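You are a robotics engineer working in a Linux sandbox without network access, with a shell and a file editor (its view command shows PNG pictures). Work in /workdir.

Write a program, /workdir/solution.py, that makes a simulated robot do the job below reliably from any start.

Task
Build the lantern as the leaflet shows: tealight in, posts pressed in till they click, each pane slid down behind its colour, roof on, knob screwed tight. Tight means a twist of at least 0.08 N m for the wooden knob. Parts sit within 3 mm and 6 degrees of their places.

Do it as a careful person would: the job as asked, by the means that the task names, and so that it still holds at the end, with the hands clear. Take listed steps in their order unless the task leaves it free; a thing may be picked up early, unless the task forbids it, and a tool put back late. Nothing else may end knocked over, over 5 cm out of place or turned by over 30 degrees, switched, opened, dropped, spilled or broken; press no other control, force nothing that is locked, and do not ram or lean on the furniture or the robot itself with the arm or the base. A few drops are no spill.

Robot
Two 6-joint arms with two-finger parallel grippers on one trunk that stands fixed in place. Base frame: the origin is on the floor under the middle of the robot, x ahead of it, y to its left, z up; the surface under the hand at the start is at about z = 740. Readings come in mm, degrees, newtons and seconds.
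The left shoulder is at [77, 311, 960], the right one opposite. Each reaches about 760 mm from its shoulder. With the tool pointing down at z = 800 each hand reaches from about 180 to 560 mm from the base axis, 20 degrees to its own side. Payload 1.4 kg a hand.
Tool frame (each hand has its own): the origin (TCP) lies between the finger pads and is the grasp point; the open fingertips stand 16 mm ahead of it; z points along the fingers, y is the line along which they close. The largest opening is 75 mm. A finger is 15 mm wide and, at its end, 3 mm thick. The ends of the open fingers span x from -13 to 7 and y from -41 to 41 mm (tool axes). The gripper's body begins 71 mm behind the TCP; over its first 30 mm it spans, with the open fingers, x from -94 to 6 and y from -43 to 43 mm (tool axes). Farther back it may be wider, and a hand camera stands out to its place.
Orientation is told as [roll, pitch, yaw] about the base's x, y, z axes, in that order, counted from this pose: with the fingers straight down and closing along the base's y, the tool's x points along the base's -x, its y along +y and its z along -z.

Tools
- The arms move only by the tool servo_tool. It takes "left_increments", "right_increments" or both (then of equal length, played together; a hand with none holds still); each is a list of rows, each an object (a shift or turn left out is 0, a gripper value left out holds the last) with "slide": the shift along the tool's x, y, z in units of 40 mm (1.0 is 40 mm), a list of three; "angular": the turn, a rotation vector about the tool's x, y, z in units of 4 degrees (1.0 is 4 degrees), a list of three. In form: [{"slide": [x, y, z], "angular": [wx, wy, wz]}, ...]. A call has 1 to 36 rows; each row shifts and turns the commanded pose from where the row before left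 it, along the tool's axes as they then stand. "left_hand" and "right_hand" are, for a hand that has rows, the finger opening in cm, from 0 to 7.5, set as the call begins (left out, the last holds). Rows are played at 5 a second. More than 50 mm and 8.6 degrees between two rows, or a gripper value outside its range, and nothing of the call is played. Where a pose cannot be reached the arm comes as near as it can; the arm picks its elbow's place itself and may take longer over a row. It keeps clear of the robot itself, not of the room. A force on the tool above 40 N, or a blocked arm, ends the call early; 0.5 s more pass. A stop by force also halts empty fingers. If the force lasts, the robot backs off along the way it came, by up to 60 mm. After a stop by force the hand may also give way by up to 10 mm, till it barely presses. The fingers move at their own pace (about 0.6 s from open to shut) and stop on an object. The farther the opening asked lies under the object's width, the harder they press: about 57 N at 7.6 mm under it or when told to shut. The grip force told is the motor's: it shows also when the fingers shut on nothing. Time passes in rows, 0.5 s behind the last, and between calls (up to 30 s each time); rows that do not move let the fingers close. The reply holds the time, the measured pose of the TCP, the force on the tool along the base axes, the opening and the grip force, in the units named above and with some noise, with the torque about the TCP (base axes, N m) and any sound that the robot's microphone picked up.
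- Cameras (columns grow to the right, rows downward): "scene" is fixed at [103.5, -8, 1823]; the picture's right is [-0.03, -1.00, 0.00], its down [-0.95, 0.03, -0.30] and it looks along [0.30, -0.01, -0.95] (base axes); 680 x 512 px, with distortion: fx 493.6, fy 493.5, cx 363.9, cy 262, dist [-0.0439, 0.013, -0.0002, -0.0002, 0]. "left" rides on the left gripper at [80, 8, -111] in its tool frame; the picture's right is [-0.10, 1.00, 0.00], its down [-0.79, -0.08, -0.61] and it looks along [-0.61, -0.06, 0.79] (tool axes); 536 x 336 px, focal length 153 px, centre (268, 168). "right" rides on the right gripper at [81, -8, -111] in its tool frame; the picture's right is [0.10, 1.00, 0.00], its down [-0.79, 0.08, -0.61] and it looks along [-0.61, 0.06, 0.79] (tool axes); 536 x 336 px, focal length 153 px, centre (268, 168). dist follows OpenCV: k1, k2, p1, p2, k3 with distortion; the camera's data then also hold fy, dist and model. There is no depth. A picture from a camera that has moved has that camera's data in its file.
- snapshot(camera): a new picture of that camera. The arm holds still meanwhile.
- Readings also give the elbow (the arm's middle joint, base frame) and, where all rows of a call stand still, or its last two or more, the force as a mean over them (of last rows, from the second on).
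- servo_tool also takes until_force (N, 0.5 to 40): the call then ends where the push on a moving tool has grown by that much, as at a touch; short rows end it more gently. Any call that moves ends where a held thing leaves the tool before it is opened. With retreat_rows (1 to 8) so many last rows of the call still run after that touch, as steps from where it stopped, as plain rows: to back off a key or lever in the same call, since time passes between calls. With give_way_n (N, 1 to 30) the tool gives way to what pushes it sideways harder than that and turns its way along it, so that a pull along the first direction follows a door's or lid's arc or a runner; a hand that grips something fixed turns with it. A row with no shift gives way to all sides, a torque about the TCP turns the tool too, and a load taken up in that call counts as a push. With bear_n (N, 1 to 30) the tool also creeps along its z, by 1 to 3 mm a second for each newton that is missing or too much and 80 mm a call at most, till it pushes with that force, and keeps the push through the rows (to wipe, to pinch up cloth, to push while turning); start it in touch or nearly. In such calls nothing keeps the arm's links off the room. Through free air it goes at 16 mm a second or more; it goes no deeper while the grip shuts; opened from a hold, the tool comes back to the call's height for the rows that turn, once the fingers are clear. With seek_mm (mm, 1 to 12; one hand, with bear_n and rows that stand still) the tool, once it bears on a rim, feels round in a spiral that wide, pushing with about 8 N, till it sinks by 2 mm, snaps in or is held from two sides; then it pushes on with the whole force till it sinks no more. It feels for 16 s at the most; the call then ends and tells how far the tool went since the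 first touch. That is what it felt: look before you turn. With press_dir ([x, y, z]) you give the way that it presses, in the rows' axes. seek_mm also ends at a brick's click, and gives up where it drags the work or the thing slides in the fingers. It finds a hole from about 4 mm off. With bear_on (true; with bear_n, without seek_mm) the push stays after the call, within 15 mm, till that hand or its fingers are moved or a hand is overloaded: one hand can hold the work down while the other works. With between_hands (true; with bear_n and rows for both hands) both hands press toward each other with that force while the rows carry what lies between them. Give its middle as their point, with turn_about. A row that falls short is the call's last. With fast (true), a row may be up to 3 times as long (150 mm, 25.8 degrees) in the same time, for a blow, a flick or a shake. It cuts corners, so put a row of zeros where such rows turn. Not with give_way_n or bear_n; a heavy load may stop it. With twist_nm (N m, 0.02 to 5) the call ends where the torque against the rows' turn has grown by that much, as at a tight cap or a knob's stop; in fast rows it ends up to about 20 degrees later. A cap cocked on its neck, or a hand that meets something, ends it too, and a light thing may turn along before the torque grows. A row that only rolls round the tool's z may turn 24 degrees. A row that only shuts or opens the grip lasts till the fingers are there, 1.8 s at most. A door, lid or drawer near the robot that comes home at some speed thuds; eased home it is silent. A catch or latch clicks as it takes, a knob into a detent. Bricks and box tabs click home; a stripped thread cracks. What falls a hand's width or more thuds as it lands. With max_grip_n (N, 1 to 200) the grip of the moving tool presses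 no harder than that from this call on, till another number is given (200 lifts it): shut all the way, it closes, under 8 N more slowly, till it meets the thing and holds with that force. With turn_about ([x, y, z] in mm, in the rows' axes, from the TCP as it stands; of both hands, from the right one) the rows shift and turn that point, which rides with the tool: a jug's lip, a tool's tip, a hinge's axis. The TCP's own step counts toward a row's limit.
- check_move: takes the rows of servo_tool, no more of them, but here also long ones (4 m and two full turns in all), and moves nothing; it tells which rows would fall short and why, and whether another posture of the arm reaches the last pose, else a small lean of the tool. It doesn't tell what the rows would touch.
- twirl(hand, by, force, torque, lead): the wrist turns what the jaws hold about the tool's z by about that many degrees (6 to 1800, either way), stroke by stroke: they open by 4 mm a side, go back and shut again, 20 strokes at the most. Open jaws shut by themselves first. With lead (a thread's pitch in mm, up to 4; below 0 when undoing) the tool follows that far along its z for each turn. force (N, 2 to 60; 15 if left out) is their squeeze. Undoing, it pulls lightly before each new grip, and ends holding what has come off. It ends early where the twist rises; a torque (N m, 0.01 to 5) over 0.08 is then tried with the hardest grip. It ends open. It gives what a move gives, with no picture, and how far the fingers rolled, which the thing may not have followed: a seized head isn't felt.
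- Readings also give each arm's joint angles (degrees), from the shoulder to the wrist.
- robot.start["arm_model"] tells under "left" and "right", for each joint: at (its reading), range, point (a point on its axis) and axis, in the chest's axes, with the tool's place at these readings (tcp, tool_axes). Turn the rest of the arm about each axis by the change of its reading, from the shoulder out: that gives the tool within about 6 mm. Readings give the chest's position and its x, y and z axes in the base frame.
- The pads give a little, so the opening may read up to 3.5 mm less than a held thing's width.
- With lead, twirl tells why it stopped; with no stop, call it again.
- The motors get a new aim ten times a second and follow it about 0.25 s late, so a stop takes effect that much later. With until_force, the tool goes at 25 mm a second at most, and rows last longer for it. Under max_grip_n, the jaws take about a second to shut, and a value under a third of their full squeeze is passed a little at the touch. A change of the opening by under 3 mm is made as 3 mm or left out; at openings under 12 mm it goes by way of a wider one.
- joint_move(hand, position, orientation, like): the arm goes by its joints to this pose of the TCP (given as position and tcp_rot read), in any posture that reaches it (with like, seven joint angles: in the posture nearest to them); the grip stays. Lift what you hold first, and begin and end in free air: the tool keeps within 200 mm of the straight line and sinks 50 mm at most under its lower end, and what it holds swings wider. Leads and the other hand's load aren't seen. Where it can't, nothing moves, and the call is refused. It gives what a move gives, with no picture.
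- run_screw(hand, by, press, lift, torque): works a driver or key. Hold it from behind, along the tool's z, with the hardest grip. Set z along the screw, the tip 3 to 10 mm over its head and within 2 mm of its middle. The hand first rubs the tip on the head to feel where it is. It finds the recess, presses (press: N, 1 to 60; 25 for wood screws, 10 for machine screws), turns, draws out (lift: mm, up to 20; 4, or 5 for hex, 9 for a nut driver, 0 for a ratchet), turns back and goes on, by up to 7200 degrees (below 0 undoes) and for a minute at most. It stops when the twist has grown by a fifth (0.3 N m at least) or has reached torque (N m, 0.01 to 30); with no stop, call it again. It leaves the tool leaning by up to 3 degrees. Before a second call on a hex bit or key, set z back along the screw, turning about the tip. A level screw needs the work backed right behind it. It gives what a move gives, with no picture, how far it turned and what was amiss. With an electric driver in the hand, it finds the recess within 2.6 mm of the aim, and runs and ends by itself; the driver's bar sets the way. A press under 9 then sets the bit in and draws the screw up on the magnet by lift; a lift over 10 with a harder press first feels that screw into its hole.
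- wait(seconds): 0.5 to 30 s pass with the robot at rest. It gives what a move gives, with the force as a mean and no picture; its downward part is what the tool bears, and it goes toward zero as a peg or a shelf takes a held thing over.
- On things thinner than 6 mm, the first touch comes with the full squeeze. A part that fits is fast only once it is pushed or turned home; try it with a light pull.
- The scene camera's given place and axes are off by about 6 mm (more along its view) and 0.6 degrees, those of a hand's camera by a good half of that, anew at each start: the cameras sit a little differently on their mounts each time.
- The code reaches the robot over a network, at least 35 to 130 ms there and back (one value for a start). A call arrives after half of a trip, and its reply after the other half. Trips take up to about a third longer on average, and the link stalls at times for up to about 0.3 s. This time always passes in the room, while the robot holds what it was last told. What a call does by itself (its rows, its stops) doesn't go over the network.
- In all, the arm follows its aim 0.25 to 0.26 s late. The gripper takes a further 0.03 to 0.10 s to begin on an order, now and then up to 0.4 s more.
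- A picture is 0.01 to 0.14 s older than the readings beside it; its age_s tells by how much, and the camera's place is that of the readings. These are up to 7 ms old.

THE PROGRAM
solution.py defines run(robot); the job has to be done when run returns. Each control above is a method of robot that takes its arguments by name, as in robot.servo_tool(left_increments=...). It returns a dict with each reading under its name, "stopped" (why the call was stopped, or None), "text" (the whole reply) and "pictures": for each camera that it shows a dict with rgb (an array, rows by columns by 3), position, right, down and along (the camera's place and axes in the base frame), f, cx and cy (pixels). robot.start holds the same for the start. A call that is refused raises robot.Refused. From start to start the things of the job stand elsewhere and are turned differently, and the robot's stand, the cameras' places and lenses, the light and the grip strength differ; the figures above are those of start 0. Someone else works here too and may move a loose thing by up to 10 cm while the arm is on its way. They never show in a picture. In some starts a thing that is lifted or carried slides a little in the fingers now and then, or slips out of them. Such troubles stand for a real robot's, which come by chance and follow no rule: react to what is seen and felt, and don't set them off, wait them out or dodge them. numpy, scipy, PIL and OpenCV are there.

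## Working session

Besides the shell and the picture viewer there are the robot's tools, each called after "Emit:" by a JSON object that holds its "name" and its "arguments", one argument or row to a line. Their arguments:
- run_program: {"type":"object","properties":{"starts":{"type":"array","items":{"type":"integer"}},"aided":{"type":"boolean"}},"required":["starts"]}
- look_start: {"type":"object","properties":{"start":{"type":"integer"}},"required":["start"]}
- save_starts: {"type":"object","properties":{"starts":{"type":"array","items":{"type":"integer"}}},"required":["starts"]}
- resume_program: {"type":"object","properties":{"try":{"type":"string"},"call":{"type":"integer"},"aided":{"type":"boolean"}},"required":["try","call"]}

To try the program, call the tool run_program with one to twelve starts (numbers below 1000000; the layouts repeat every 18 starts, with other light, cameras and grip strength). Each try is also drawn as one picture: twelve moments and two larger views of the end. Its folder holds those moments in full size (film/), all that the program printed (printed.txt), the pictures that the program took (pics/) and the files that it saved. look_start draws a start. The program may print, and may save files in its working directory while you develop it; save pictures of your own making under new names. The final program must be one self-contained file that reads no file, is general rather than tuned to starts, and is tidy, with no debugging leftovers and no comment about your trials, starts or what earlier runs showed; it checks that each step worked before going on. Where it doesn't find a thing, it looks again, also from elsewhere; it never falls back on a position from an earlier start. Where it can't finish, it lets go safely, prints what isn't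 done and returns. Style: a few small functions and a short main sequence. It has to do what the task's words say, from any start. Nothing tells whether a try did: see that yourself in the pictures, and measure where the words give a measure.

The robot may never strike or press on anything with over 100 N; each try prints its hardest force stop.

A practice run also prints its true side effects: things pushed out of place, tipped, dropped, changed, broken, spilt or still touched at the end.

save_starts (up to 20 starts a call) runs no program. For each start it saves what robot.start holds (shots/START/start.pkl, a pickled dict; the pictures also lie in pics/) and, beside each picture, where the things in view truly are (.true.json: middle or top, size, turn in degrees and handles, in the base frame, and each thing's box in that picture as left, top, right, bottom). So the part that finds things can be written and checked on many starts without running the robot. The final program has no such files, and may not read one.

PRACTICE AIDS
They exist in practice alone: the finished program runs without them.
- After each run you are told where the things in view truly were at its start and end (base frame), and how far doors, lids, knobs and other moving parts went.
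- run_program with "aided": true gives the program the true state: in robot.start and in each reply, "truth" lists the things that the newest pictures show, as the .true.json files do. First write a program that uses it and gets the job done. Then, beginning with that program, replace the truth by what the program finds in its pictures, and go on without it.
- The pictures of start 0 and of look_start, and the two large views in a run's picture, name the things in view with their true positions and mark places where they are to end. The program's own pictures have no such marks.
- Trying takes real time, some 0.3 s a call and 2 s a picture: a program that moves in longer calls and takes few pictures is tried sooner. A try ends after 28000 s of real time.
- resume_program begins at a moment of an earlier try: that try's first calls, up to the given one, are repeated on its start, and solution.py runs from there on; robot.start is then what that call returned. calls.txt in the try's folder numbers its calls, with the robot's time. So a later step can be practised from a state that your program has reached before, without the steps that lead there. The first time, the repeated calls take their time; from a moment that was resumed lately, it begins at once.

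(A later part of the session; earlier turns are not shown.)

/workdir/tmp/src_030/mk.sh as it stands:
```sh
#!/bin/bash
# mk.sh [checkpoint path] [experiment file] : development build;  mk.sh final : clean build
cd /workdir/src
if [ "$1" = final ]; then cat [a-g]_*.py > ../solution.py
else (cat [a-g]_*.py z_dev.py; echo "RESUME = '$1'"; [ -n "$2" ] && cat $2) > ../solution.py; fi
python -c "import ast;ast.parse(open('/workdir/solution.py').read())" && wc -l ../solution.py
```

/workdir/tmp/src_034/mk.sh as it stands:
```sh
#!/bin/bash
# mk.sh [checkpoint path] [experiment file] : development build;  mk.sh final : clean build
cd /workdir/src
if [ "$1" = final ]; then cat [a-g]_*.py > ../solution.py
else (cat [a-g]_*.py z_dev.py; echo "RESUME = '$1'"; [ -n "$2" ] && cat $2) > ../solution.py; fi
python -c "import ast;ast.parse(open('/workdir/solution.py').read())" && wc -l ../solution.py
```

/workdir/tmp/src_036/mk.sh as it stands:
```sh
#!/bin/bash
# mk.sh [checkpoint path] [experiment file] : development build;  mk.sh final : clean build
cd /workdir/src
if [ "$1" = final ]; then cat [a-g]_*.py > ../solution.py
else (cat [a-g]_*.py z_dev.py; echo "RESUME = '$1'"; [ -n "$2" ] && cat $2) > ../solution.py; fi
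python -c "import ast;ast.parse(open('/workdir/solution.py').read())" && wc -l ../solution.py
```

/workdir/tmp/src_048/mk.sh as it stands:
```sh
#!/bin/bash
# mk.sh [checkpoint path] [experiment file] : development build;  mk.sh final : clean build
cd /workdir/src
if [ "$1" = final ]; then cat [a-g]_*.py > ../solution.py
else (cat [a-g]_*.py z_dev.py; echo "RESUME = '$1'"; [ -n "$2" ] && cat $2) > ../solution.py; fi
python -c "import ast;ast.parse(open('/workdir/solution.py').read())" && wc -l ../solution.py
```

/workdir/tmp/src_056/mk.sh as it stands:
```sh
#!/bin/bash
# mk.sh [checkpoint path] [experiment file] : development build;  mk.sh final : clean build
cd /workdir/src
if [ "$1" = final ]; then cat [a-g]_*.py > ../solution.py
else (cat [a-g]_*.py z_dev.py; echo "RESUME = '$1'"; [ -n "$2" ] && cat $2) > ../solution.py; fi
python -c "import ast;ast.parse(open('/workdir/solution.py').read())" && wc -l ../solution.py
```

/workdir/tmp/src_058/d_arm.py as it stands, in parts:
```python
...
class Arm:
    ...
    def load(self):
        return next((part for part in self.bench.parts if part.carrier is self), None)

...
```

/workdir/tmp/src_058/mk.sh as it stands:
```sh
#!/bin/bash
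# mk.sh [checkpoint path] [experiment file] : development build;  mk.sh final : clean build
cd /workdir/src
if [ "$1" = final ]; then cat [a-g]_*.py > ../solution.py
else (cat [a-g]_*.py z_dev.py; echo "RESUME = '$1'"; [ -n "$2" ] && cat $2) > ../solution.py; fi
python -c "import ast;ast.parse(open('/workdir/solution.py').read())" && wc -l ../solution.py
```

```bash
cd /workdir; for s in 129 133 136 140; do echo == $s; grep "stroke\|!!.*twist\|!!.*torque" runs/058_start$s/printed.txt | tail -6 | cut -c1-170; done; grep -c "crack" runs/05[78]*/printed.txt | grep -v ":0"; grep -c snap runs/058*/printed.txt | tr '\n' ' '; cd src; ./mk.sh final; awk 'length>120' ../solution.py; python -m pyflakes ../solution.py 2>&1 | head; grep -n "open(\|truth\|pickle\|print(" ../solution.py
```

```text
== 129
[597 918s]       stroke [  0.3   2.1 161.3] yaw -69 lean 45 lag [ 0.6 -0.9  3.2] M [-0.05, -0.09, 0.11] 25.1
[601 932s]       stroke [ -0.6   3.4 158.7] yaw -69 lean 45 lag [-0.3  0.3  0.6] M [-0.04, -0.03, 0.07] 24.8
[605 948s]    !! stopped in row 24 (left hand): the torque grew by the amount asked; the commanded pose is now the measured one []
[605 948s]       stroke [ -1.1   2.  160.8] yaw -49 lean 45 lag [0. 0. 0.] M [0.15, 0.09, -0.05] 24.8
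[614 959s]    !! stopped in row 2 (left hand): the torque grew by the amount asked; the commanded pose is now the measured one []
[614 959s]       stroke [ -0.8  -0.8 159.6] yaw 28 lean 45 lag [0. 0. 0.] M [-0.05, -0.05, -0.19] 25.1
== 133
[587 898s]       stroke [  1.8   0.7 161.3] yaw -99 lean 45 lag [ 1.  -1.   3.4] M [-0.04, 0.03, 0.02] 25.0
[592 913s]       stroke [  1.7   1.  161. ] yaw -99 lean 45 lag [ 1.  -0.7  3.1] M [-0.03, 0.04, 0.09] 25.0
[598 931s]    !! stopped in row 23 (left hand): the torque grew by the amount asked; the commanded pose is now the measured one []
[598 931s]       stroke [  0.2   1.9 159.8] yaw -74 lean 45 lag [0. 0. 0.] M [0.12, 0.07, -0.18] 25.0
[604 941s]    !! stopped in row 3 (left hand): the torque grew by the amount asked; the commanded pose is now the measured one []
[604 941s]       stroke [ -2.    0.9 159. ] yaw -3 lean 45 lag [0. 0. 0.] M [-0.02, -0.1, -0.02] 25.0
== 136
[582 872s]       stroke [  0.6   0.3 161.2] yaw -84 lean 46 lag [ 0.7 -1.3  3.3] M [0.18, 0.23, 0.1] 24.8
[586 886s]       stroke [  0.7   1.3 160.3] yaw -84 lean 45 lag [ 0.7 -0.2  2.4] M [-0.01, 0.07, 0.06] 25.2
[591 905s]    !! stopped in row 24 (left hand): the torque grew by the amount asked; the commanded pose is now the measured one []
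[591 905s]       stroke [ -0.1   1.  160.6] yaw -64 lean 45 lag [0. 0. 0.] M [0.2, 0.05, 0.03] 24.8
[597 914s]    !! stopped in row 3 (left hand): the torque grew by the amount asked; the commanded pose is now the measured one []
[597 914s]       stroke [ -1.6  -0.5 161.7] yaw 14 lean 46 lag [0. 0. 0.] M [0.02, -0.09, -0.03] 25.2
== 140
[584 855s]       stroke [ -0.7   4.6 158. ] yaw -69 lean 45 lag [-0.1  1.1 -0. ] M [-0.01, -0.08, 0.07] 24.8
[589 872s]       stroke [  0.    2.5 160.4] yaw -69 lean 45 lag [ 0.6 -0.9  2.4] M [-0.06, -0.09, 0.04] 24.8
[596 890s]    !! stopped in row 23 (left hand): the torque grew by the amount asked; the commanded pose is now the measured one []
[596 890s]       stroke [ -1.1   3.  160. ] yaw -46 lean 45 lag [0. 0. 0.] M [0.16, 0.02, 0.02] 25.0
[603 900s]    !! stopped in row 3 (left hand): the torque grew by the amount asked; the commanded pose is now the measured one []
[603 900s]       stroke [ -1.5  -0.2 159.5] yaw 30 lean 45 lag [0. 0. 0.] M [-0.05, -0.08, -0.18] 24.8
runs/058_start129/printed.txt:4 runs/058_start130/printed.txt:4 runs/058_start131/printed.txt:4 runs/058_start132/printed.txt:4 runs/058_start133/printed.txt:4 runs/058_start134/printed.txt:4 runs/058_start135/printed.txt:4 runs/058_start136/printed.txt:4 runs/058_start137/printed.txt:4 runs/058_start138/printed.txt:4 runs/058_start139/printed.txt:4 runs/058_start140/printed.txt:4 1402 ../solution.py
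python3.13: No module named pyflakes
1366:            print(f"{trouble}; trying again")
1397:        print("The lantern is built.")
1400:        print(f"Stopped, as {trouble}. Not fitted: {', '.join(missing)}.")
```

```bash
cd /workdir; python - <<'EOF'
import pickle,numpy as np
np.set_printoptions(precision=2,suppress=True,linewidth=200)
log=pickle.load(open('runs/058_start133/log.pkl','rb'))
for e in log[-14:]:
    k=[t for t in e['truth'] if t['name']=='wooden knob']
    if k: print(e['n'],k[0]['centre'],k[0].get('turn',k[0].get('yaw')))
print(k)
EOF
tail -12 runs/058_start133/calls.txt | cut -c1-200; ls runs/058_start133
```

```text
507 [487.0, -41.0, 931.0] 178.0
525 [487.0, -41.0, 931.0] -120.0
527 [487.0, -41.0, 931.0] -120.0
545 [487.0, -41.0, 930.0] -58.0
547 [487.0, -41.0, 930.0] -58.0
563 [487.0, -42.0, 929.0] 4.0
565 [487.0, -42.0, 929.0] 4.0
582 [487.0, -42.0, 928.0] 65.0
584 [487.0, -42.0, 928.0] 65.0
600 [487.0, -41.0, 927.0] 155.0
602 [487.0, -41.0, 927.0] 155.0
606 [487.0, -41.0, 927.0] 154.0
609 [487.0, -41.0, 927.0] 154.0
610 [487.0, -41.0, 927.0] 154.0
[{'name': 'wooden knob', 'centre': [487.0, -41.0, 927.0], 'size': [26.0, 26.0, 34.0], 'yaw': 154.0, 'tilt': 0, 'foot_top_z': [910.0, 944.0]}]
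602 936.9 s snapshot
603 939.4 s servo_tool
604 940.7 s servo_tool
605 943.0 s servo_tool
606 943.1 s snapshot
607 944.0 s servo_tool
608 945.5 s servo_tool
609 945.7 s snapshot
610 945.9 s snapshot
611 947.5 s servo_tool
612 950.5 s servo_tool
613 953.6 s servo_tool
calls.pkl
calls.txt
cp_137.pkl
cp_175.pkl
cp_215.pkl
cp_22.pkl
cp_258.pkl
cp_296.pkl
cp_339.pkl
cp_382.pkl
cp_429.pkl
cp_60.pkl
cp_99.pkl
film
film.png
log.pkl
pics
printed.txt
solution.py
```

Emit:
{"name": "run_program", "arguments": {
  "starts": [216,217,218,219,220,221,222,223,224,225,226,227]
}}

```text
start 216: the program ran to its end; ended at 539 s after 453 calls; force stops 0; side effects: none; picture: runs/059_start216/film.png
truly, at the start (base frame, mm): beeswax tealight middle [429.0, -436.0, 747.0], turned -18.0 degrees; red glass pane middle [392.0, -265.0, 798.0], turned -90.0 degrees; blue glass pane middle [492.0, -150.0, 798.0], turned -90.0 degrees; yellow glass pane middle [392.0, -155.0, 798.0], turned -90.0 degrees; green glass pane middle [492.0, -260.0, 798.0], turned -90.0 degrees; lantern roof middle [399.0, 230.0, 777.0], turned -82.0 degrees; grooved lantern post middle [503.0, 325.0, 807.0], turned -90.0 degrees; grooved lantern post middle [503.0, 265.0, 807.0], turned -90.0 degrees; grooved lantern post middle [503.0, 205.0, 807.0], turned -90.0 degrees; grooved lantern post middle [503.0, 145.0, 807.0], turned -90.0 degrees; wooden knob middle [455.0, 380.0, 766.0], turned -90.0 degrees; purple moon cloth middle [368.0, 605.0, 763.0], its own corners [[300.0, 643.0, 740.0], [287.0, 532.0, 741.0], [507.0, 514.0, 740.0], [426.0, 714.0, 740.0]], 38% lying open
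truly, at the end (base frame, mm): beeswax tealight middle [435.0, 10.0, 771.0], turned 39.0 degrees; red glass pane middle [393.0, -265.0, 798.0], turned -90.0 degrees; blue glass pane middle [493.0, -150.0, 798.0], turned -90.0 degrees; yellow glass pane middle [393.0, -155.0, 798.0], turned -90.0 degrees; green glass pane middle [493.0, -260.0, 798.0], turned -90.0 degrees; lantern roof middle [399.0, 168.0, 777.0], turned -82.0 degrees; grooved lantern post middle [391.0, -34.0, 814.0], turned 0.0 degrees; grooved lantern post middle [271.0, 199.0, 748.0], turned -42.0 degrees; grooved lantern post middle [479.0, 54.0, 814.0], turned -90.0 degrees; grooved lantern post middle [479.0, -34.0, 814.0], turned -90.0 degrees; wooden knob middle [457.0, 382.0, 766.0], turned -90.0 degrees; slate lantern base middle [435.0, 10.0, 759.0], turned -90.0 degrees; lantern board middle [435.0, 10.0, 752.0], turned -90.0 degrees; lantern leaflet middle [675.0, 49.0, 873.0], turned -92.0 degrees
the left arm met something; trying again
the left arm met something; trying again
the post is not where it was; trying again
the left arm cannot reach its aim; trying again
the left arm cannot reach its aim; trying again
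the post does not go into its place; trying again
the left arm cannot reach its aim; trying again
the left arm cannot reach its aim; trying again
the post is not where it was; trying again
Stopped, as the post could not be fitted. Not fitted: post, yellow pane, green pane, red pane, blue pane, roof, knob.

start 217: the program ran to its end; ended at 1371 s after 929 calls; force stops 0; side effects: none; picture: runs/059_start217/film.png
truly, at the start (base frame, mm): beeswax tealight middle [540.0, -383.0, 756.0], turned -108.0 degrees; red glass pane middle [442.0, -265.0, 798.0], turned -90.0 degrees; blue glass pane middle [542.0, -150.0, 798.0], turned -90.0 degrees; yellow glass pane middle [442.0, -155.0, 798.0], turned -90.0 degrees; green glass pane middle [542.0, -260.0, 798.0], turned -90.0 degrees; lantern roof middle [449.0, 230.0, 777.0], turned -82.0 degrees; grooved lantern post middle [553.0, 325.0, 807.0], turned -90.0 degrees; grooved lantern post middle [553.0, 265.0, 807.0], turned -90.0 degrees; grooved lantern post middle [553.0, 205.0, 807.0], turned -90.0 degrees; grooved lantern post middle [553.0, 145.0, 807.0], turned -90.0 degrees; wooden knob middle [496.0, 403.0, 762.0], turned 90.0 degrees; purple moon cloth middle [418.0, 605.0, 763.0], its own corners [[350.0, 643.0, 740.0], [337.0, 532.0, 741.0], [557.0, 514.0, 740.0], [476.0, 714.0, 740.0]], 38% lying open
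truly, at the end (base frame, mm): red glass pane middle [445.0, 8.0, 818.0], turned -90.0 degrees; blue glass pane middle [489.0, -36.0, 818.0], turned -180.0 degrees; lantern roof middle [490.0, 9.0, 891.0], turned -90.0 degrees; grooved lantern post middle [445.0, 52.0, 814.0], turned -91.0 degrees; grooved lantern post middle [445.0, -36.0, 814.0], turned -90.0 degrees; grooved lantern post middle [533.0, -36.0, 814.0], turned -90.0 degrees; wooden knob middle [490.0, 9.0, 927.0], turned 108.0 degrees; slate lantern base middle [489.0, 8.0, 759.0], turned -90.0 degrees; lantern board middle [488.0, 9.0, 752.0], turned -90.0 degrees; lantern leaflet middle [711.0, 23.0, 873.0], turned -91.0 degrees
the left arm met something; trying again
the left arm met something; trying again
the left arm met something; trying again
the knob does not go into its place; trying again
the left arm met something; trying again
The lantern is built.

start 218: the program ran to its end; ended at 879 s after 627 calls; force stops 0; side effects: none; picture: runs/059_start218/film.png
truly, at the start (base frame, mm): beeswax tealight middle [510.0, -380.0, 756.0], turned -113.0 degrees; red glass pane middle [442.0, -265.0, 798.0], turned -90.0 degrees; blue glass pane middle [542.0, -150.0, 798.0], turned -90.0 degrees; yellow glass pane middle [442.0, -155.0, 798.0], turned -90.0 degrees; green glass pane middle [542.0, -260.0, 798.0], turned -90.0 degrees; lantern roof middle [434.0, 234.0, 777.0], turned -61.0 degrees; grooved lantern post middle [553.0, 325.0, 807.0], turned -90.0 degrees; grooved lantern post middle [553.0, 265.0, 807.0], turned -90.0 degrees; grooved lantern post middle [553.0, 205.0, 807.0], turned -90.0 degrees; grooved lantern post middle [553.0, 145.0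, 807.0], turned -90.0 degrees; wooden knob middle [505.0, 380.0, 766.0], turned -90.0 degrees; purple moon cloth middle [418.0, 605.0, 763.0], its own corners [[350.0, 643.0, 740.0], [337.0, 532.0, 741.0], [557.0, 514.0, 740.0], [476.0, 714.0, 740.0]], 38% lying open
truly, at the end (base frame, mm): red glass pane middle [444.0, 9.0, 818.0], turned -90.0 degrees; blue glass pane middle [487.0, -35.0, 818.0], turned 180.0 degrees; lantern roof middle [487.0, 9.0, 891.0], turned -89.0 degrees; grooved lantern post middle [443.0, 53.0, 814.0], turned -91.0 degrees; grooved lantern post middle [443.0, -35.0, 814.0], turned -90.0 degrees; grooved lantern post middle [531.0, 53.0, 814.0], turned -90.0 degrees; grooved lantern post middle [531.0, -35.0, 814.0], turned -90.0 degrees; wooden knob middle [487.0, 9.0, 927.0], turned -57.0 degrees; slate lantern base middle [487.0, 9.0, 759.0], turned -90.0 degrees; lantern board middle [486.0, 9.0, 752.0], turned -90.0 degrees; lantern leaflet middle [724.0, 57.0, 873.0], turned -92.0 degrees
The lantern is built.

start 219: the program ran to its end; ended at 929 s after 651 calls; force stops 0; side effects: none; picture: runs/059_start219/film.png
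truly, at the start (base frame, mm): beeswax tealight middle [511.0, -470.0, 747.0], turned -77.0 degrees; red glass pane middle [442.0, -265.0, 798.0], turned -90.0 degrees; blue glass pane middle [542.0, -150.0, 798.0], turned -90.0 degrees; yellow glass pane middle [442.0, -155.0, 798.0], turned -90.0 degrees; green glass pane middle [542.0, -260.0, 798.0], turned -90.0 degrees; lantern roof middle [449.0, 230.0, 777.0], turned -82.0 degrees; grooved lantern post middle [553.0, 325.0, 807.0], turned -90.0 degrees; grooved lantern post middle [553.0, 265.0, 807.0], turned -90.0 degrees; grooved lantern post middle [553.0, 205.0, 807.0], turned -90.0 degrees; grooved lantern post middle [553.0, 145.0, 807.0], turned -90.0 degrees; wooden knob middle [461.0, 455.0, 753.0], turned -53.0 degrees; purple moon cloth middle [418.0, 605.0, 763.0], its own corners [[350.0, 643.0, 740.0], [337.0, 532.0, 741.0], [557.0, 514.0, 740.0], [476.0, 714.0, 740.0]], 38% lying open
truly, at the end (base frame, mm): red glass pane middle [442.0, 10.0, 818.0], turned -90.0 degrees; blue glass pane middle [486.0, -34.0, 818.0], turned 180.0 degrees; lantern roof middle [486.0, 10.0, 891.0], turned -89.0 degrees; grooved lantern post middle [442.0, 54.0, 814.0], turned -90.0 degrees; grooved lantern post middle [442.0, -34.0, 814.0], turned -89.0 degrees; grooved lantern post middle [530.0, -34.0, 814.0], turned -90.0 degrees; wooden knob middle [486.0, 10.0, 927.0], turned 106.0 degrees; slate lantern base middle [486.0, 10.0, 759.0], turned -90.0 degrees; lantern board middle [486.0, 10.0, 752.0], turned -90.0 degrees; lantern leaflet middle [717.0, 10.0, 873.0], turned -91.0 degrees
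The lantern is built.

start 220: the program ran to its end; ended at 880 s after 583 calls; force stops 0; side effects: none; picture: runs/059_start220/film.png
truly, at the start (base frame, mm): beeswax tealight middle [525.0, -355.0, 756.0], turned -90.0 degrees; red glass pane middle [442.0, -265.0, 798.0], turned -90.0 degrees; blue glass pane middle [542.0, -150.0, 798.0], turned -90.0 degrees; yellow glass pane middle [442.0, -155.0, 798.0], turned -90.0 degrees; green glass pane middle [542.0, -260.0, 798.0], turned -90.0 degrees; lantern roof middle [449.0, 230.0, 777.0], turned -82.0 degrees; grooved lantern post middle [553.0, 325.0, 807.0], turned -90.0 degrees; grooved lantern post middle [553.0, 265.0, 807.0], turned -90.0 degrees; grooved lantern post middle [553.0, 205.0, 807.0], turned -90.0 degrees; grooved lantern post middle [553.0, 145.0, 807.0], turned -90.0 degrees; wooden knob middle [493.0, 441.0, 753.0], turned 166.0 degrees; purple moon cloth middle [418.0, 605.0, 763.0], its own corners [[350.0, 643.0, 740.0], [337.0, 532.0, 741.0], [557.0, 514.0, 740.0], [476.0, 714.0, 740.0]], 38% lying open
truly, at the end (base frame, mm): red glass pane middle [442.0, 8.0, 818.0], turned -90.0 degrees; blue glass pane middle [486.0, -35.0, 818.0], turned -180.0 degrees; green glass pane middle [486.0, 53.0, 818.0], turned -180.0 degrees; lantern roof middle [486.0, 9.0, 891.0], turned -89.0 degrees; grooved lantern post middle [442.0, 53.0, 814.0], turned -89.0 degrees; grooved lantern post middle [443.0, -35.0, 814.0], turned -90.0 degrees; grooved lantern post middle [530.0, 53.0, 814.0], turned -89.0 degrees; grooved lantern post middle [531.0, -35.0, 814.0], turned -90.0 degrees; wooden knob middle [486.0, 9.0, 927.0], turned -161.0 degrees; slate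 lantern base middle [486.0, 9.0, 759.0], turned -90.0 degrees; lantern board middle [486.0, 10.0, 752.0], turned -90.0 degrees; lantern leaflet middle [717.0, 48.0, 873.0], turned -89.0 degrees
The lantern is built.

start 221: the program ran to its end; ended at 842 s after 581 calls; force stops 0; side effects: none; picture: runs/059_start221/film.png
truly, at the start (base frame, mm): beeswax tealight middle [472.0, -396.0, 755.0], turned -168.0 degrees; red glass pane middle [392.0, -265.0, 798.0], turned -90.0 degrees; blue glass pane middle [492.0, -150.0, 798.0], turned -90.0 degrees; yellow glass pane middle [392.0, -155.0, 798.0], turned -90.0 degrees; green glass pane middle [492.0, -260.0, 798.0], turned -90.0 degrees; lantern roof middle [399.0, 230.0, 777.0], turned -82.0 degrees; grooved lantern post middle [503.0, 325.0, 807.0], turned -90.0 degrees; grooved lantern post middle [503.0, 265.0, 807.0], turned -90.0 degrees; grooved lantern post middle [503.0, 205.0, 807.0], turned -90.0 degrees; grooved lantern post middle [503.0, 145.0, 807.0], turned -90.0 degrees; wooden knob middle [443.0, 341.0, 762.0], turned 157.0 degrees; purple moon cloth middle [368.0, 605.0, 763.0], its own corners [[300.0, 643.0, 740.0], [287.0, 532.0, 741.0], [507.0, 514.0, 740.0], [426.0, 714.0, 740.0]], 38% lying open; slate lantern base middle [435.0, 10.0, 759.0], turned -90.0 degrees; lantern board middle [435.0, 10.0, 752.0], turned -90.0 degrees; lantern leaflet middle [669.0, 30.0, 873.0], turned -90.0 degrees
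truly, at the end (base frame, mm): red glass pane middle [393.0, 9.0, 818.0], turned -90.0 degrees; blue glass pane middle [437.0, -35.0, 818.0], turned 180.0 degrees; lantern roof middle [437.0, 9.0, 891.0], turned 1.0 degrees; grooved lantern post middle [393.0, 53.0, 814.0], turned -90.0 degrees; grooved lantern post middle [393.0, -35.0, 814.0], turned -90.0 degrees; grooved lantern post middle [481.0, -35.0, 814.0], turned -90.0 degrees; wooden knob middle [437.0, 9.0, 927.0], turned -168.0 degrees; slate lantern base middle [437.0, 9.0, 759.0], turned -90.0 degrees; lantern board middle [436.0, 9.0, 752.0], turned -90.0 degrees; lantern leaflet middle [669.0, 30.0, 873.0], turned -90.0 degrees
The lantern is built.

start 222: the program ran to its end; ended at 868 s after 609 calls; force stops 0; side effects: none; picture: runs/059_start222/film.png
truly, at the start (base frame, mm): beeswax tealight middle [570.0, -458.0, 747.0], turned 67.0 degrees; red glass pane middle [442.0, -265.0, 798.0], turned -90.0 degrees; blue glass pane middle [542.0, -150.0, 798.0], turned -90.0 degrees; yellow glass pane middle [442.0, -155.0, 798.0], turned -90.0 degrees; green glass pane middle [542.0, -260.0, 798.0], turned -90.0 degrees; lantern roof middle [449.0, 230.0, 777.0], turned -82.0 degrees; grooved lantern post middle [553.0, 325.0, 807.0], turned -90.0 degrees; grooved lantern post middle [553.0, 265.0, 807.0], turned -90.0 degrees; grooved lantern post middle [553.0, 205.0, 807.0], turned -90.0 degrees; grooved lantern post middle [553.0, 145.0, 807.0], turned -90.0 degrees; wooden knob middle [487.0, 395.0, 762.0], turned 161.0 degrees; purple moon cloth middle [418.0, 605.0, 763.0], its own corners [[350.0, 643.0, 740.0], [337.0, 532.0, 741.0], [557.0, 514.0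, 740.0], [476.0, 714.0, 740.0]], 38% lying open
truly, at the end (base frame, mm): red glass pane middle [442.0, 10.0, 818.0], turned -90.0 degrees; blue glass pane middle [486.0, -35.0, 818.0], turned -180.0 degrees; lantern roof middle [487.0, 10.0, 891.0], turned -90.0 degrees; grooved lantern post middle [443.0, 53.0, 814.0], turned -90.0 degrees; grooved lantern post middle [442.0, -35.0, 814.0], turned -90.0 degrees; grooved lantern post middle [530.0, -35.0, 814.0], turned -90.0 degrees; wooden knob middle [487.0, 10.0, 927.0], turned -165.0 degrees; slate lantern base middle [487.0, 9.0, 759.0], turned -90.0 degrees; lantern board middle [486.0, 10.0, 752.0], turned -90.0 degrees; lantern leaflet middle [716.0, 85.0, 873.0], turned -91.0 degrees
The lantern is built.

start 223: the program ran to its end; ended at 920 s after 607 calls; force stops 0; side effects: none; picture: runs/059_start223/film.png
truly, at the start (base frame, mm): beeswax tealight middle [525.0, -405.0, 756.0], turned -90.0 degrees; red glass pane middle [442.0, -315.0, 798.0], turned -90.0 degrees; blue glass pane middle [542.0, -200.0, 798.0], turned -90.0 degrees; yellow glass pane middle [442.0, -205.0, 798.0], turned -90.0 degrees; green glass pane middle [542.0, -310.0, 798.0], turned -90.0 degrees; lantern roof middle [433.0, 194.0, 777.0], turned 4.0 degrees; grooved lantern post middle [553.0, 275.0, 807.0], turned -90.0 degrees; grooved lantern post middle [553.0, 215.0, 807.0], turned -90.0 degrees; grooved lantern post middle [553.0, 155.0, 807.0], turned -90.0 degrees; grooved lantern post middle [553.0, 95.0, 807.0], turned -90.0 degrees; wooden knob middle [495.0, 392.0, 753.0], turned 23.0 degrees; purple moon cloth middle [418.0, 555.0, 763.0], its own corners [[350.0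, 593.0, 740.0], [337.0, 482.0, 741.0], [557.0, 464.0, 740.0], [476.0, 664.0, 740.0]], 38% lying open
truly, at the end (base frame, mm): red glass pane middle [443.0, -40.0, 818.0], turned -90.0 degrees; blue glass pane middle [487.0, -85.0, 818.0], turned 180.0 degrees; lantern roof middle [487.0, -41.0, 891.0], turned 1.0 degrees; grooved lantern post middle [443.0, 3.0, 814.0], turned -90.0 degrees; grooved lantern post middle [443.0, -85.0, 814.0], turned -90.0 degrees; grooved lantern post middle [531.0, -85.0, 814.0], turned -90.0 degrees; wooden knob middle [487.0, -41.0, 927.0], turned 160.0 degrees; slate lantern base middle [487.0, -41.0, 759.0], turned -90.0 degrees; lantern board middle [486.0, -41.0, 752.0], turned -90.0 degrees; lantern leaflet middle [711.0, -51.0, 873.0], turned -92.0 degrees
The lantern is built.

start 224: the program ran to its end; ended at 859 s after 598 calls; force stops 0; side effects: none; picture: runs/059_start224/film.png
truly, at the start (base frame, mm): beeswax tealight middle [525.0, -355.0, 756.0], turned -90.0 degrees; red glass pane middle [442.0, -265.0, 798.0], turned -90.0 degrees; blue glass pane middle [542.0, -150.0, 798.0], turned -90.0 degrees; yellow glass pane middle [442.0, -155.0, 798.0], turned -90.0 degrees; green glass pane middle [542.0, -260.0, 798.0], turned -90.0 degrees; lantern roof middle [449.0, 230.0, 777.0], turned -82.0 degrees; grooved lantern post middle [553.0, 325.0, 807.0], turned -90.0 degrees; grooved lantern post middle [553.0, 265.0, 807.0], turned -90.0 degrees; grooved lantern post middle [553.0, 205.0, 807.0], turned -90.0 degrees; grooved lantern post middle [553.0, 145.0, 807.0], turned -90.0 degrees; wooden knob middle [505.0, 380.0, 766.0], turned -90.0 degrees; purple moon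 cloth middle [418.0, 605.0, 763.0], its own corners [[350.0, 643.0, 740.0], [337.0, 532.0, 741.0], [557.0, 514.0, 740.0], [476.0, 714.0, 740.0]], 38% lying open
truly, at the end (base frame, mm): red glass pane middle [443.0, 9.0, 818.0], turned -90.0 degrees; blue glass pane middle [486.0, -34.0, 818.0], turned -180.0 degrees; green glass pane middle [487.0, 54.0, 818.0], turned 180.0 degrees; lantern roof middle [487.0, 10.0, 891.0], turned -89.0 degrees; grooved lantern post middle [443.0, 53.0, 814.0], turned -90.0 degrees; grooved lantern post middle [443.0, -35.0, 814.0], turned -90.0 degrees; grooved lantern post middle [531.0, 53.0, 814.0], turned -90.0 degrees; grooved lantern post middle [531.0, -35.0, 814.0], turned -90.0 degrees; wooden knob middle [487.0, 10.0, 927.0], turned -60.0 degrees; slate lantern base middle [487.0, 9.0, 759.0], turned -90.0 degrees; lantern board middle [486.0, 10.0, 752.0], turned -90.0 degrees; lantern leaflet middle [713.0, 17.0, 873.0], turned -91.0 degrees
The lantern is built.

start 225: the program ran to its end; ended at 950 s after 647 calls; force stops 0; side effects: none; picture: runs/059_start225/film.png
truly, at the start (base frame, mm): beeswax tealight middle [490.0, -386.0, 756.0], turned 2.0 degrees; red glass pane middle [392.0, -315.0, 798.0], turned -90.0 degrees; blue glass pane middle [492.0, -200.0, 798.0], turned -90.0 degrees; yellow glass pane middle [392.0, -205.0, 798.0], turned -90.0 degrees; green glass pane middle [492.0, -310.0, 798.0], turned -90.0 degrees; lantern roof middle [395.0, 191.0, 777.0], turned -127.0 degrees; grooved lantern post middle [503.0, 275.0, 807.0], turned -90.0 degrees; grooved lantern post middle [503.0, 215.0, 807.0], turned -90.0 degrees; grooved lantern post middle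 [503.0, 155.0, 807.0], turned -90.0 degrees; grooved lantern post middle [503.0, 95.0, 807.0], turned -90.0 degrees; wooden knob middle [452.0, 302.0, 762.0], turned -19.0 degrees; purple moon cloth middle [368.0, 555.0, 763.0], its own corners [[300.0, 593.0, 740.0], [287.0, 482.0, 741.0], [507.0, 464.0, 740.0], [426.0, 664.0, 740.0]], 38% lying open
truly, at the end (base frame, mm): red glass pane middle [393.0, -41.0, 818.0], turned -90.0 degrees; blue glass pane middle [437.0, -85.0, 818.0], turned 180.0 degrees; lantern roof middle [437.0, -41.0, 891.0], turned -179.0 degrees; grooved lantern post middle [393.0, 3.0, 814.0], turned -90.0 degrees; grooved lantern post middle [393.0, -85.0, 814.0], turned -89.0 degrees; grooved lantern post middle [481.0, -85.0, 814.0], turned -180.0 degrees; wooden knob middle [437.0, -41.0, 927.0], turned -179.0 degrees; slate lantern base middle [437.0, -41.0, 759.0], turned -90.0 degrees; lantern board middle [436.0, -41.0, 752.0], turned -90.0 degrees; lantern leaflet middle [670.0, 4.0, 873.0], turned -91.0 degrees
The lantern is built.

start 226: the program ran to its end; ended at 833 s after 572 calls; force stops 0; side effects: none; picture: runs/059_start226/film.png
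truly, at the start (base frame, mm): beeswax tealight middle [572.0, -417.0, 747.0], turned 124.0 degrees; red glass pane middle [442.0, -265.0, 798.0], turned -90.0 degrees; blue glass pane middle [542.0, -150.0, 798.0], turned -90.0 degrees; yellow glass pane middle [442.0, -155.0, 798.0], turned -90.0 degrees; green glass pane middle [542.0, -260.0, 798.0], turned -90.0 degrees; lantern roof middle [449.0, 230.0, 777.0], turned -82.0 degrees; grooved lantern post middle [553.0, 325.0, 807.0], turned -90.0 degrees; grooved lantern post middle [553.0, 265.0, 807.0], turned -90.0 degrees; grooved lantern post middle [553.0, 205.0, 807.0], turned -90.0 degrees; grooved lantern post middle [553.0, 145.0, 807.0], turned -90.0 degrees; wooden knob middle [503.0, 444.0, 753.0], turned 98.0 degrees; purple moon cloth middle [418.0, 605.0, 763.0], its own corners [[350.0, 643.0, 740.0], [337.0, 532.0, 741.0], [557.0, 514.0, 740.0], [476.0, 714.0, 740.0]], 38% lying open
truly, at the end (base frame, mm): red glass pane middle [443.0, 9.0, 818.0], turned -90.0 degrees; blue glass pane middle [486.0, -35.0, 818.0], turned -180.0 degrees; lantern roof middle [487.0, 9.0, 891.0], turned -90.0 degrees; grooved lantern post middle [443.0, 53.0, 814.0], turned -90.0 degrees; grooved lantern post middle [443.0, -35.0, 814.0], turned -90.0 degrees; grooved lantern post middle [531.0, -35.0, 814.0], turned -90.0 degrees; wooden knob middle [487.0, 9.0, 927.0], turned 88.0 degrees; slate lantern base middle [487.0, 9.0, 759.0], turned -90.0 degrees; lantern board middle [486.0, 10.0, 752.0], turned -90.0 degrees; lantern leaflet middle [724.0, 13.0, 873.0], turned -88.0 degrees
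The lantern is built.

start 227: the program ran to its end; ended at 887 s after 591 calls; force stops 0; side effects: none; picture: runs/059_start227/film.png
truly, at the start (base frame, mm): beeswax tealight middle [567.0, -467.0, 747.0], turned -112.0 degrees; red glass pane middle [442.0, -265.0, 798.0], turned -90.0 degrees; blue glass pane middle [542.0, -150.0, 798.0], turned -90.0 degrees; yellow glass pane middle [442.0, -155.0, 798.0], turned -90.0 degrees; green glass pane middle [542.0, -260.0, 798.0], turned -90.0 degrees; lantern roof middle [449.0, 230.0, 777.0], turned -82.0 degrees; grooved lantern post middle [553.0, 325.0, 807.0], turned -90.0 degrees; grooved lantern post middle [553.0, 265.0, 807.0], turned -90.0 degrees; grooved lantern post middle [553.0, 205.0, 807.0], turned -90.0 degrees; grooved lantern post middle [553.0, 145.0, 807.0], turned -90.0 degrees; wooden knob middle [496.0, 343.0, 762.0], turned 116.0 degrees; purple moon cloth middle [418.0, 605.0, 763.0], its own corners [[350.0, 643.0, 740.0], [337.0, 532.0, 741.0], [557.0, 514.0, 740.0], [476.0, 714.0, 740.0]], 38% lying open
truly, at the end (base frame, mm): red glass pane middle [443.0, 9.0, 818.0], turned -90.0 degrees; blue glass pane middle [486.0, -35.0, 818.0], turned -180.0 degrees; lantern roof middle [487.0, 9.0, 891.0], turned -89.0 degrees; grooved lantern post middle [443.0, 53.0, 814.0], turned -90.0 degrees; grooved lantern post middle [443.0, -35.0, 814.0], turned -90.0 degrees; grooved lantern post middle [531.0, -35.0, 814.0], turned -90.0 degrees; wooden knob middle [487.0, 9.0, 927.0], turned -162.0 degrees; slate lantern base middle [487.0, 9.0, 759.0], turned -90.0 degrees; lantern board middle [486.0, 9.0, 752.0], turned -90.0 degrees; lantern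 leaflet middle [727.0, 56.0, 873.0], turned -91.0 degrees
The lantern is built.
```

```bash
cd /workdir; cp solution.py tmp/solution_059.py; cd src; ./mk.sh
```

```text
1527 ../solution.py
```

Emit:
{"name": "run_program", "arguments": {
  "starts": [216,217],
  "aided": true
}}

```text
start 216: the program ran to its end; ended at 893 s after 596 calls; force stops 0; side effects: none; picture: runs/060_start216/film.png
truly, at the start (base frame, mm): beeswax tealight middle [429.0, -436.0, 747.0], turned -18.0 degrees; red glass pane middle [392.0, -265.0, 798.0], turned -90.0 degrees; blue glass pane middle [492.0, -150.0, 798.0], turned -90.0 degrees; yellow glass pane middle [392.0, -155.0, 798.0], turned -90.0 degrees; green glass pane middle [492.0, -260.0, 798.0], turned -90.0 degrees; lantern roof middle [399.0, 230.0, 777.0], turned -82.0 degrees; grooved lantern post middle [503.0, 325.0, 807.0], turned -90.0 degrees; grooved lantern post middle [503.0, 265.0, 807.0], turned -90.0 degrees; grooved lantern post middle [503.0, 205.0, 807.0], turned -90.0 degrees; grooved lantern post middle [503.0, 145.0, 807.0], turned -90.0 degrees; wooden knob middle [455.0, 380.0, 766.0], turned -90.0 degrees; purple moon cloth middle [368.0, 605.0, 763.0], its own corners [[300.0, 643.0, 740.0], [287.0, 532.0, 741.0], [507.0, 514.0, 740.0], [426.0, 714.0, 740.0]], 38% lying open
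truly, at the end (base frame, mm): red glass pane middle [394.0, 8.0, 818.0], turned -90.0 degrees; blue glass pane middle [437.0, -36.0, 818.0], turned -180.0 degrees; lantern roof middle [437.0, 9.0, 891.0], turned 1.0 degrees; grooved lantern post middle [393.0, 52.0, 814.0], turned -90.0 degrees; grooved lantern post middle [393.0, -36.0, 814.0], turned -89.0 degrees; grooved lantern post middle [481.0, -36.0, 814.0], turned 180.0 degrees; wooden knob middle [437.0, 9.0, 927.0], turned -59.0 degrees; slate lantern base middle [437.0, 8.0, 759.0], turned -90.0 degrees; lantern board middle [436.0, 9.0, 752.0], turned -90.0 degrees; lantern leaflet middle [675.0, 49.0, 873.0], turned -92.0 degrees
look l 144 0.94 jump [ 0.5 -0.2 -0.3  0.1  0.   0.1] base [ 0.5 -0.9 -0.2]
[592 886s]     look l 145 0.94 jump [ 0.4 -0.  -0.1  0.   0.   0. ] base [ 0.5 -0.9 -0.2]
[593 886s]     look r 146 0.79 jump [-0.   0.1  0.1 -0.   0.   0. ] base [ 1.3 -1.4 -0.3]
[593 886s]      at_home knob [145, 146] 0.73 () moved [ 0.9  1.1 -0.1 -0.1 -0.  -0. ] | est [  2.2  -0.3 157.7] true [  2.  -1. 158.] tilt 0
The lantern is built.
[593 886s]     swing lack 0.59 2 [ -1.   29.8 199.5]
[594 887s]     swing l [  0.1  29.7 237.3] yaw -8 lean 41 lag [ 1.2 -0.1 -2.2]
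[595 891s]     swing l [-70.  191.3 200.2] yaw -65 lean 55 lag [0.1 1.2 0.1]
[596 893s]     fingers l 0 -> 0.0 35.1
[596 893s] END cpu 39 wall 1548

start 217: the program ran to its end; ended at 947 s after 638 calls; force stops 0; side effects: none; picture: runs/060_start217/film.png
truly, at the start (base frame, mm): beeswax tealight middle [540.0, -383.0, 756.0], turned -108.0 degrees; red glass pane middle [442.0, -265.0, 798.0], turned -90.0 degrees; blue glass pane middle [542.0, -150.0, 798.0], turned -90.0 degrees; yellow glass pane middle [442.0, -155.0, 798.0], turned -90.0 degrees; green glass pane middle [542.0, -260.0, 798.0], turned -90.0 degrees; lantern roof middle [449.0, 230.0, 777.0], turned -82.0 degrees; grooved lantern post middle [553.0, 325.0, 807.0], turned -90.0 degrees; grooved lantern post middle [553.0, 265.0, 807.0], turned -90.0 degrees; grooved lantern post middle [553.0, 205.0, 807.0], turned -90.0 degrees; grooved lantern post middle [553.0, 145.0, 807.0], turned -90.0 degrees; wooden knob middle [496.0, 403.0, 762.0], turned 90.0 degrees; purple moon cloth middle [418.0, 605.0, 763.0], its own corners [[350.0, 643.0, 740.0], [337.0, 532.0, 741.0], [557.0, 514.0, 740.0], [476.0, 714.0, 740.0]], 38% lying open
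truly, at the end (base frame, mm): red glass pane middle [443.0, 10.0, 818.0], turned -90.0 degrees; blue glass pane middle [487.0, -34.0, 818.0], turned -180.0 degrees; lantern roof middle [487.0, 10.0, 891.0], turned -89.0 degrees; grooved lantern post middle [443.0, 53.0, 814.0], turned -91.0 degrees; grooved lantern post middle [443.0, -35.0, 814.0], turned -90.0 degrees; grooved lantern post middle [531.0, -35.0, 814.0], turned -90.0 degrees; wooden knob middle [487.0, 10.0, 927.0], turned -153.0 degrees; slate lantern base middle [487.0, 9.0, 759.0], turned -90.0 degrees; lantern board middle [486.0, 10.0, 752.0], turned -90.0 degrees; lantern leaflet middle [711.0, 23.0, 873.0], turned -91.0 degrees
k l 148 0.93 jump [ 1.1 -0.6 -1.4  0.1  0.1  0.1] base [ 0.9  0.1 -0.1]
[634 938s]     look l 149 0.94 jump [ 0.   0.2  0.  -0.  -0.  -0. ] base [ 0.9  0.1 -0.1]
[635 938s]     look r 150 0.85 jump [-0.   0.1  0.  -0.   0.   0. ] base [ 1.1  0.8 -0.1]
[635 938s]      at_home knob [149, 150] 0.81 () moved [ 0.5 -0.7  0.3  0.1  0.1  0. ] | est [  1.7   0.1 158.1] true [  2.   0. 158.] tilt 0
The lantern is built.
[635 938s]     swing lack 0.61 2 [ -6.2  36.4 199.9]
[636 940s]     swing l [ -5.6  36.2 237.5] yaw 14 lean 36 lag [ 0.7 -0.3 -2.4]
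[637 944s]     swing l [-72.7 190.2 197.6] yaw -64 lean 56 lag [-2.7  0.1 -2.5]
[638 947s]     fingers l 0 -> 0.0 31.1
[638 947s] END cpu 49 wall 1601
```

View /workdir/runs/059_start216/film.png

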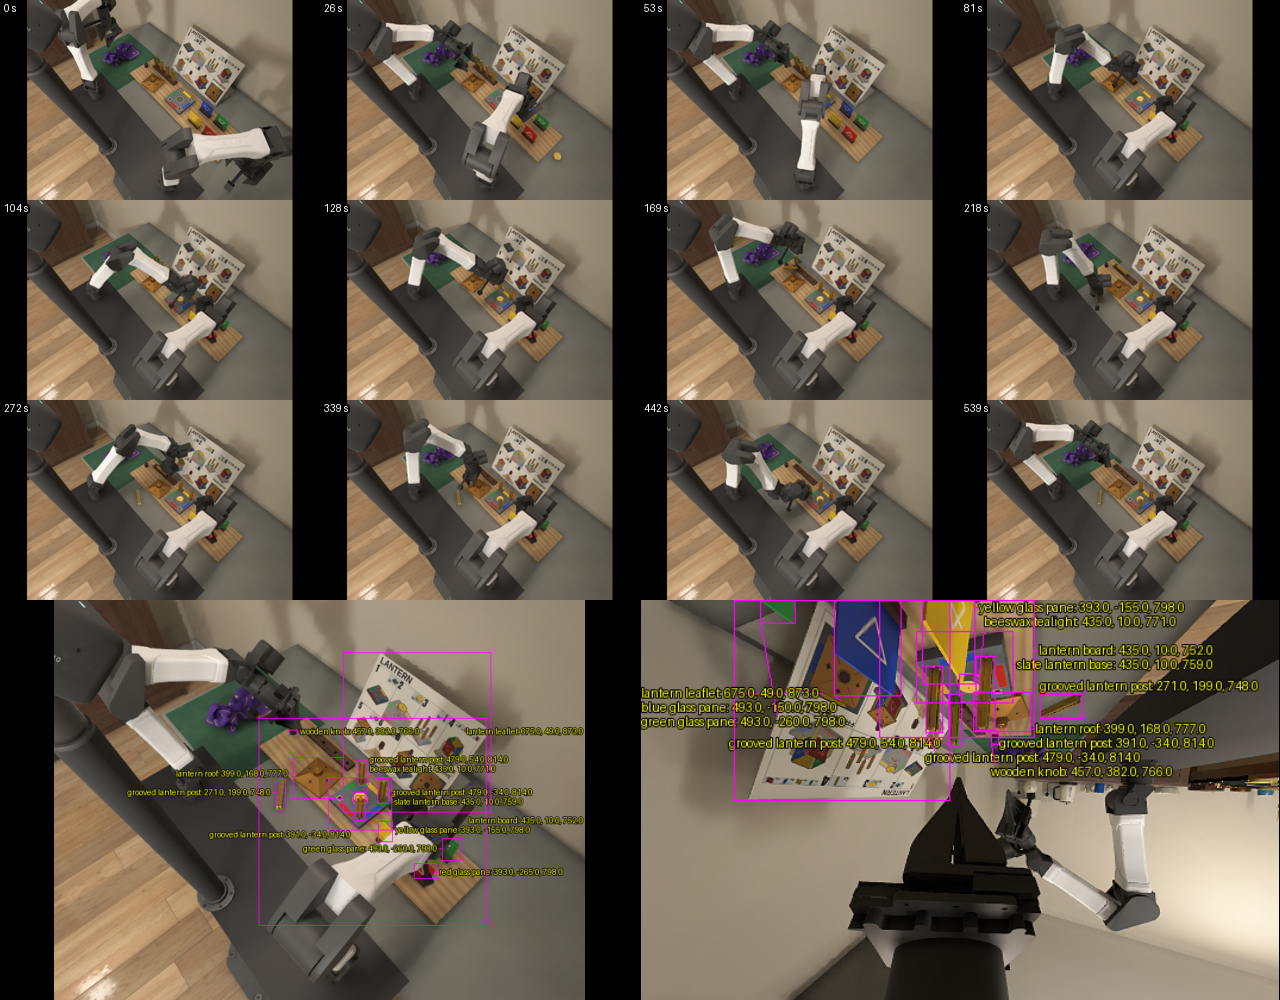

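```bash
cd /workdir; cat tmp/mont.py; python - <<'EOF'
import glob,json,numpy as np,os
np.set_printoptions(precision=0,suppress=True)
d='runs/059_start216'
calls=[l.split() for l in open(d+'/calls.txt')]
snaps=[c for c in calls if c[-1]=='snapshot']
fs=sorted(glob.glob(d+'/pics/*.json'))
print(len(fs),len(snaps),fs[:5]); print(json.load(open(fs[5])))
EOF
```

```text
import sys, cv2, numpy as np, glob
run, scale, cols = sys.argv[1], float(sys.argv[2]), int(sys.argv[3])
ims=[]
for k in sys.argv[4:]:
    f=glob.glob(f'/workdir/runs/{run}/pics/{int(k):03d}_*.png')[0]
    im=cv2.imread(f)
    import os
    c=os.environ.get('BOX')
    if c:
        x0,y0,x1,y1=map(int,c.split(','))
        im=im[y0:y1,x0:x1]
    im=cv2.resize(im,None,fx=scale,fy=scale,interpolation=cv2.INTER_CUBIC)
    cv2.putText(im,f.split('/')[-1],(4,14),0,0.5,(0,255,255),1)
    ims.append(im)
while len(ims)%cols: ims.append(ims[0]*0)
cv2.imwrite('/workdir/tmp/a.png',np.vstack([np.hstack(ims[i:i+cols]) for i in range(0,len(ims),cols)]))
135 132 ['runs/059_start216/pics/000_left.json', 'runs/059_start216/pics/000_right.json', 'runs/059_start216/pics/000_scene.json', 'runs/059_start216/pics/002_right.json', 'runs/059_start216/pics/004_left.json']
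{'position': [284.2, -158.7, 1014.7], 'right': [-0.2685, 0.9624, -0.0408], 'down': [0.4301, 0.1577, 0.8889], 'along': [0.8619, 0.2212, -0.4562], 'f': 152.6, 'cx': 268.0, 'cy': 168.0, 'age_s': 0.027}
```

```bash
cd /workdir; cat > tmp/track.py <<'EOF'
"""track.py RUN : tool pose (robot frame minus base) at each picture"""
import glob,json,numpy as np,os,sys
np.set_printoptions(precision=0,suppress=True)
d='/workdir/runs/'+sys.argv[1]; base=np.array(eval(sys.argv[2]))
calls={int(l.split()[0]):l.split()[1] for l in open(d+'/calls.txt') if l.split()[0].isdigit()}
for f in sorted(glob.glob(d+'/pics/*left.json')):
    n=int(os.path.basename(f)[:3]); j=json.load(open(f))
    if n<int(sys.argv[3]): continue
    C=np.array([j['right'],j['down'],j['along']]).T; M=np.array([[-.1,1,0],[-.79,-.08,-.61],[-.61,-.06,.79]]).T
    R=C@M.T; p=np.array(j['position'])-R@[80,8,-111]; z,y=R[:,2],R[:,1]
    print(n,calls.get(n),p-base,'yaw %.0f lean %.0f'%(np.degrees(np.arctan2(-y[0],y[1])),np.degrees(np.arctan2(z[0]*y[1]-z[1]*y[0],-z[2]))),end=' | ')
EOF
python tmp/track.py 059_start216 435,10,769 55
```

```text
55 62.1 [-71. 188. 207.] yaw -65 lean 58 | 71 83.5 [-71. 188. 207.] yaw -65 lean 58 | 76 89.4 [ 65. 131. 123.] yaw -1 lean 51 | 78 91.5 [ 67. 131. 106.] yaw 0 lean 52 | 81 93.0 [ 68. 129.  67.] yaw 0 lean 52 | 88 99.7 [ 70. 131. 121.] yaw 0 lean 52 | 90 101.7 [ 44. -53. 110.] yaw -0 lean 50 | 93 105.0 [ 43. -52.  92.] yaw -0 lean 50 | 118 130.4 [ 45. -50. 139.] yaw 0 lean 51 | 123 133.6 [ 66. 193. 121.] yaw 0 lean 51 | 125 135.6 [ 68. 192. 107.] yaw -0 lean 52 | 127 137.7 [ 66. 192.  68.] yaw -0 lean 52 | 134 145.4 [ 69. 192. 120.] yaw -1 lean 52 | 136 149.1 [ 41.  38. 109.] yaw -0 lean 50 | 140 153.7 [41. 37. 90.] yaw -0 lean 50 | 164 179.4 [ 45.  39. 139.] yaw 0 lean 50 | 168 186.1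 [ 66. 254. 121.] yaw 0 lean 52 | 170 187.3 [ 67. 254. 107.] yaw 0 lean 52 | 172 194.1 [ 68. 253.  66.] yaw -0 lean 53 | 184 210.8 [-27. 342. 114.] yaw 1 lean 13 | 186 212.5 [-36. 215.  83.] yaw -0 lean 12 | 188 213.6 [-29. 343. 112.] yaw 1 lean 12 | 191 216.4 [ 40. 373.  35.] yaw 1 lean 12 | 194 219.2 [ -2. 257. 212.] yaw -0 lean 27 | 197 223.5 [ 27. 329.  66.] yaw 30 lean 11 | 200 231.3 [ 21. 339.  60.] yaw -51 lean 33 | 202 233.3 [ 21. 339.  45.] yaw -51 lean 34 | 204 235.8 [ 20. 337.   6.] yaw -52 lean 34 | 210 245.6 [ 21. 338.  62.] yaw -53 lean 33 | 214 248.3 [-176.  183.   27.] yaw 60 lean 21 | 216 249.8 [-179.  181.    6.] yaw 60 lean 22 | 233 273.2 [-206.  215.  118.] yaw -29 lean 13 | 235 275.0 [-175.  192.   51.] yaw -30 lean 12 | 241 286.8 [ 67. 225.  64.] yaw -101 lean -5 | 243 288.5 [ 65. 225.  46.] yaw -101 lean -5 | 245 290.6 [ 68. 223.   8.] yaw -89 lean -9 | 258 302.3 [ 26. 259. 168.] yaw -0 lean 12 | 260 304.7 [ 71. 254.  65.] yaw -0 lean 12 | 262 308.2 [ 68. 219.  61.] yaw -92 lean -5 | 265 312.6 [ 63. 219.  44.] yaw -90 lean -5 | 267 312.8 [ 64. 219.   8.] yaw -89 lean -6 | 273 322.1 [ 64. 220.  62.] yaw -89 lean -6 | 278 330.1 [-61. -52. 120.] yaw -1 lean 77 | 281 335.4 [-61. -52. 102.] yaw -1 lean 78 | 302 373.7 [-59. -52. 152.] yaw -0 lean 78 | 306 382.0 [ 68. 314. 125.] yaw -0 lean 53 | 311 387.0 [ 29. 316. 173.] yaw 1 lean 13 | 313 388.4 [-41. 104.  55.] yaw -59 lean 13 | 315 389.9 [ 29. 317. 169.] yaw -0 lean 13 | 317 391.9 [  6. 167.  73.] yaw -0 lean 12 | 319 394.1 [-28. 343. 114.] yaw 0 lean 13 | 322 395.5 [-89. 153.  69.] yaw 30 lean 10 | 326 398.1 [-206.  218.  109.] yaw -31 lean 12 | 328 400.0 [-172.  187.   44.] yaw -31 lean 12 | 333 403.7 [-204.  211.  111.] yaw -30 lean 12 | 335 404.9 [-172.  189.   48.] yaw -30 lean 12 | 337 406.2 [-154.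  210.   45.] yaw 61 lean -23 | 339 407.8 [-156.  210.   28.] yaw 61 lean -23 | 341 409.7 [-163.  204.    1.] yaw 62 lean -27 | 345 414.4 [-156.  210.   48.] yaw 61 lean -24 | 348 415.8 [-63.  32. 107.] yaw -1 lean 64 | 351 417.1 [-62.  33.  86.] yaw -1 lean 65 | 361 426.2 [-59.  33.  87.] yaw -0 lean 67 | 364 427.5 [-62.  35.  86.] yaw -1 lean 66 | 373 435.9 [-59.  33.  88.] yaw -1 lean 68 | 376 437.2 [-61.  33.  85.] yaw -1 lean 66 | 387 446.9 [-58.  32.  89.] yaw -0 lean 68 | 390 448.4 [-59.  36.  85.] yaw -1 lean 67 | 401 458.1 [-56.  35.  89.] yaw -1 lean 69 | 404 459.7 [-62.  34.  85.] yaw -1 lean 68 | 415 474.1 [-62.  31.  88.] yaw -0 lean 68 | 418 478.4 [-59.  32.  86.] yaw -1 lean 68 | 430 494.4 [-56.  32.  88.] yaw 0 lean 70 | 433 496.9 [-62.  37.  86.] yaw -1 lean 68 | 444 523.8 [-59.  37.  88.] yaw -0 lean 69 | 447 529.8 [-63.  31.  86.] yaw -1 lean 68 | 461 None [-159.  205.   27.] yaw 60 lean -20 | 463 None [-158.  205.    6.] yaw 61 lean -20 | 476 None [-201.  203.  117.] yaw -30 lean 12 | 478 None [-170.  180.   50.] yaw -30 lean 12 | 482 None [-199.  203.  113.] yaw -30 lean 12 | 484 None [-167.  180.   49.] yaw -30 lean 12 | 489 None [-198.  202.  113.] yaw -31 lean 12 | 491 None [-167.  180.   47.] yaw -31 lean 12 | 493 None [-150.  203.   46.] yaw 61 lean -22 | 495 None [-151.  203.   29.] yaw 62 lean -23 | 497 None [-153.  201.   -8.] yaw 62 lean -23 | 
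```

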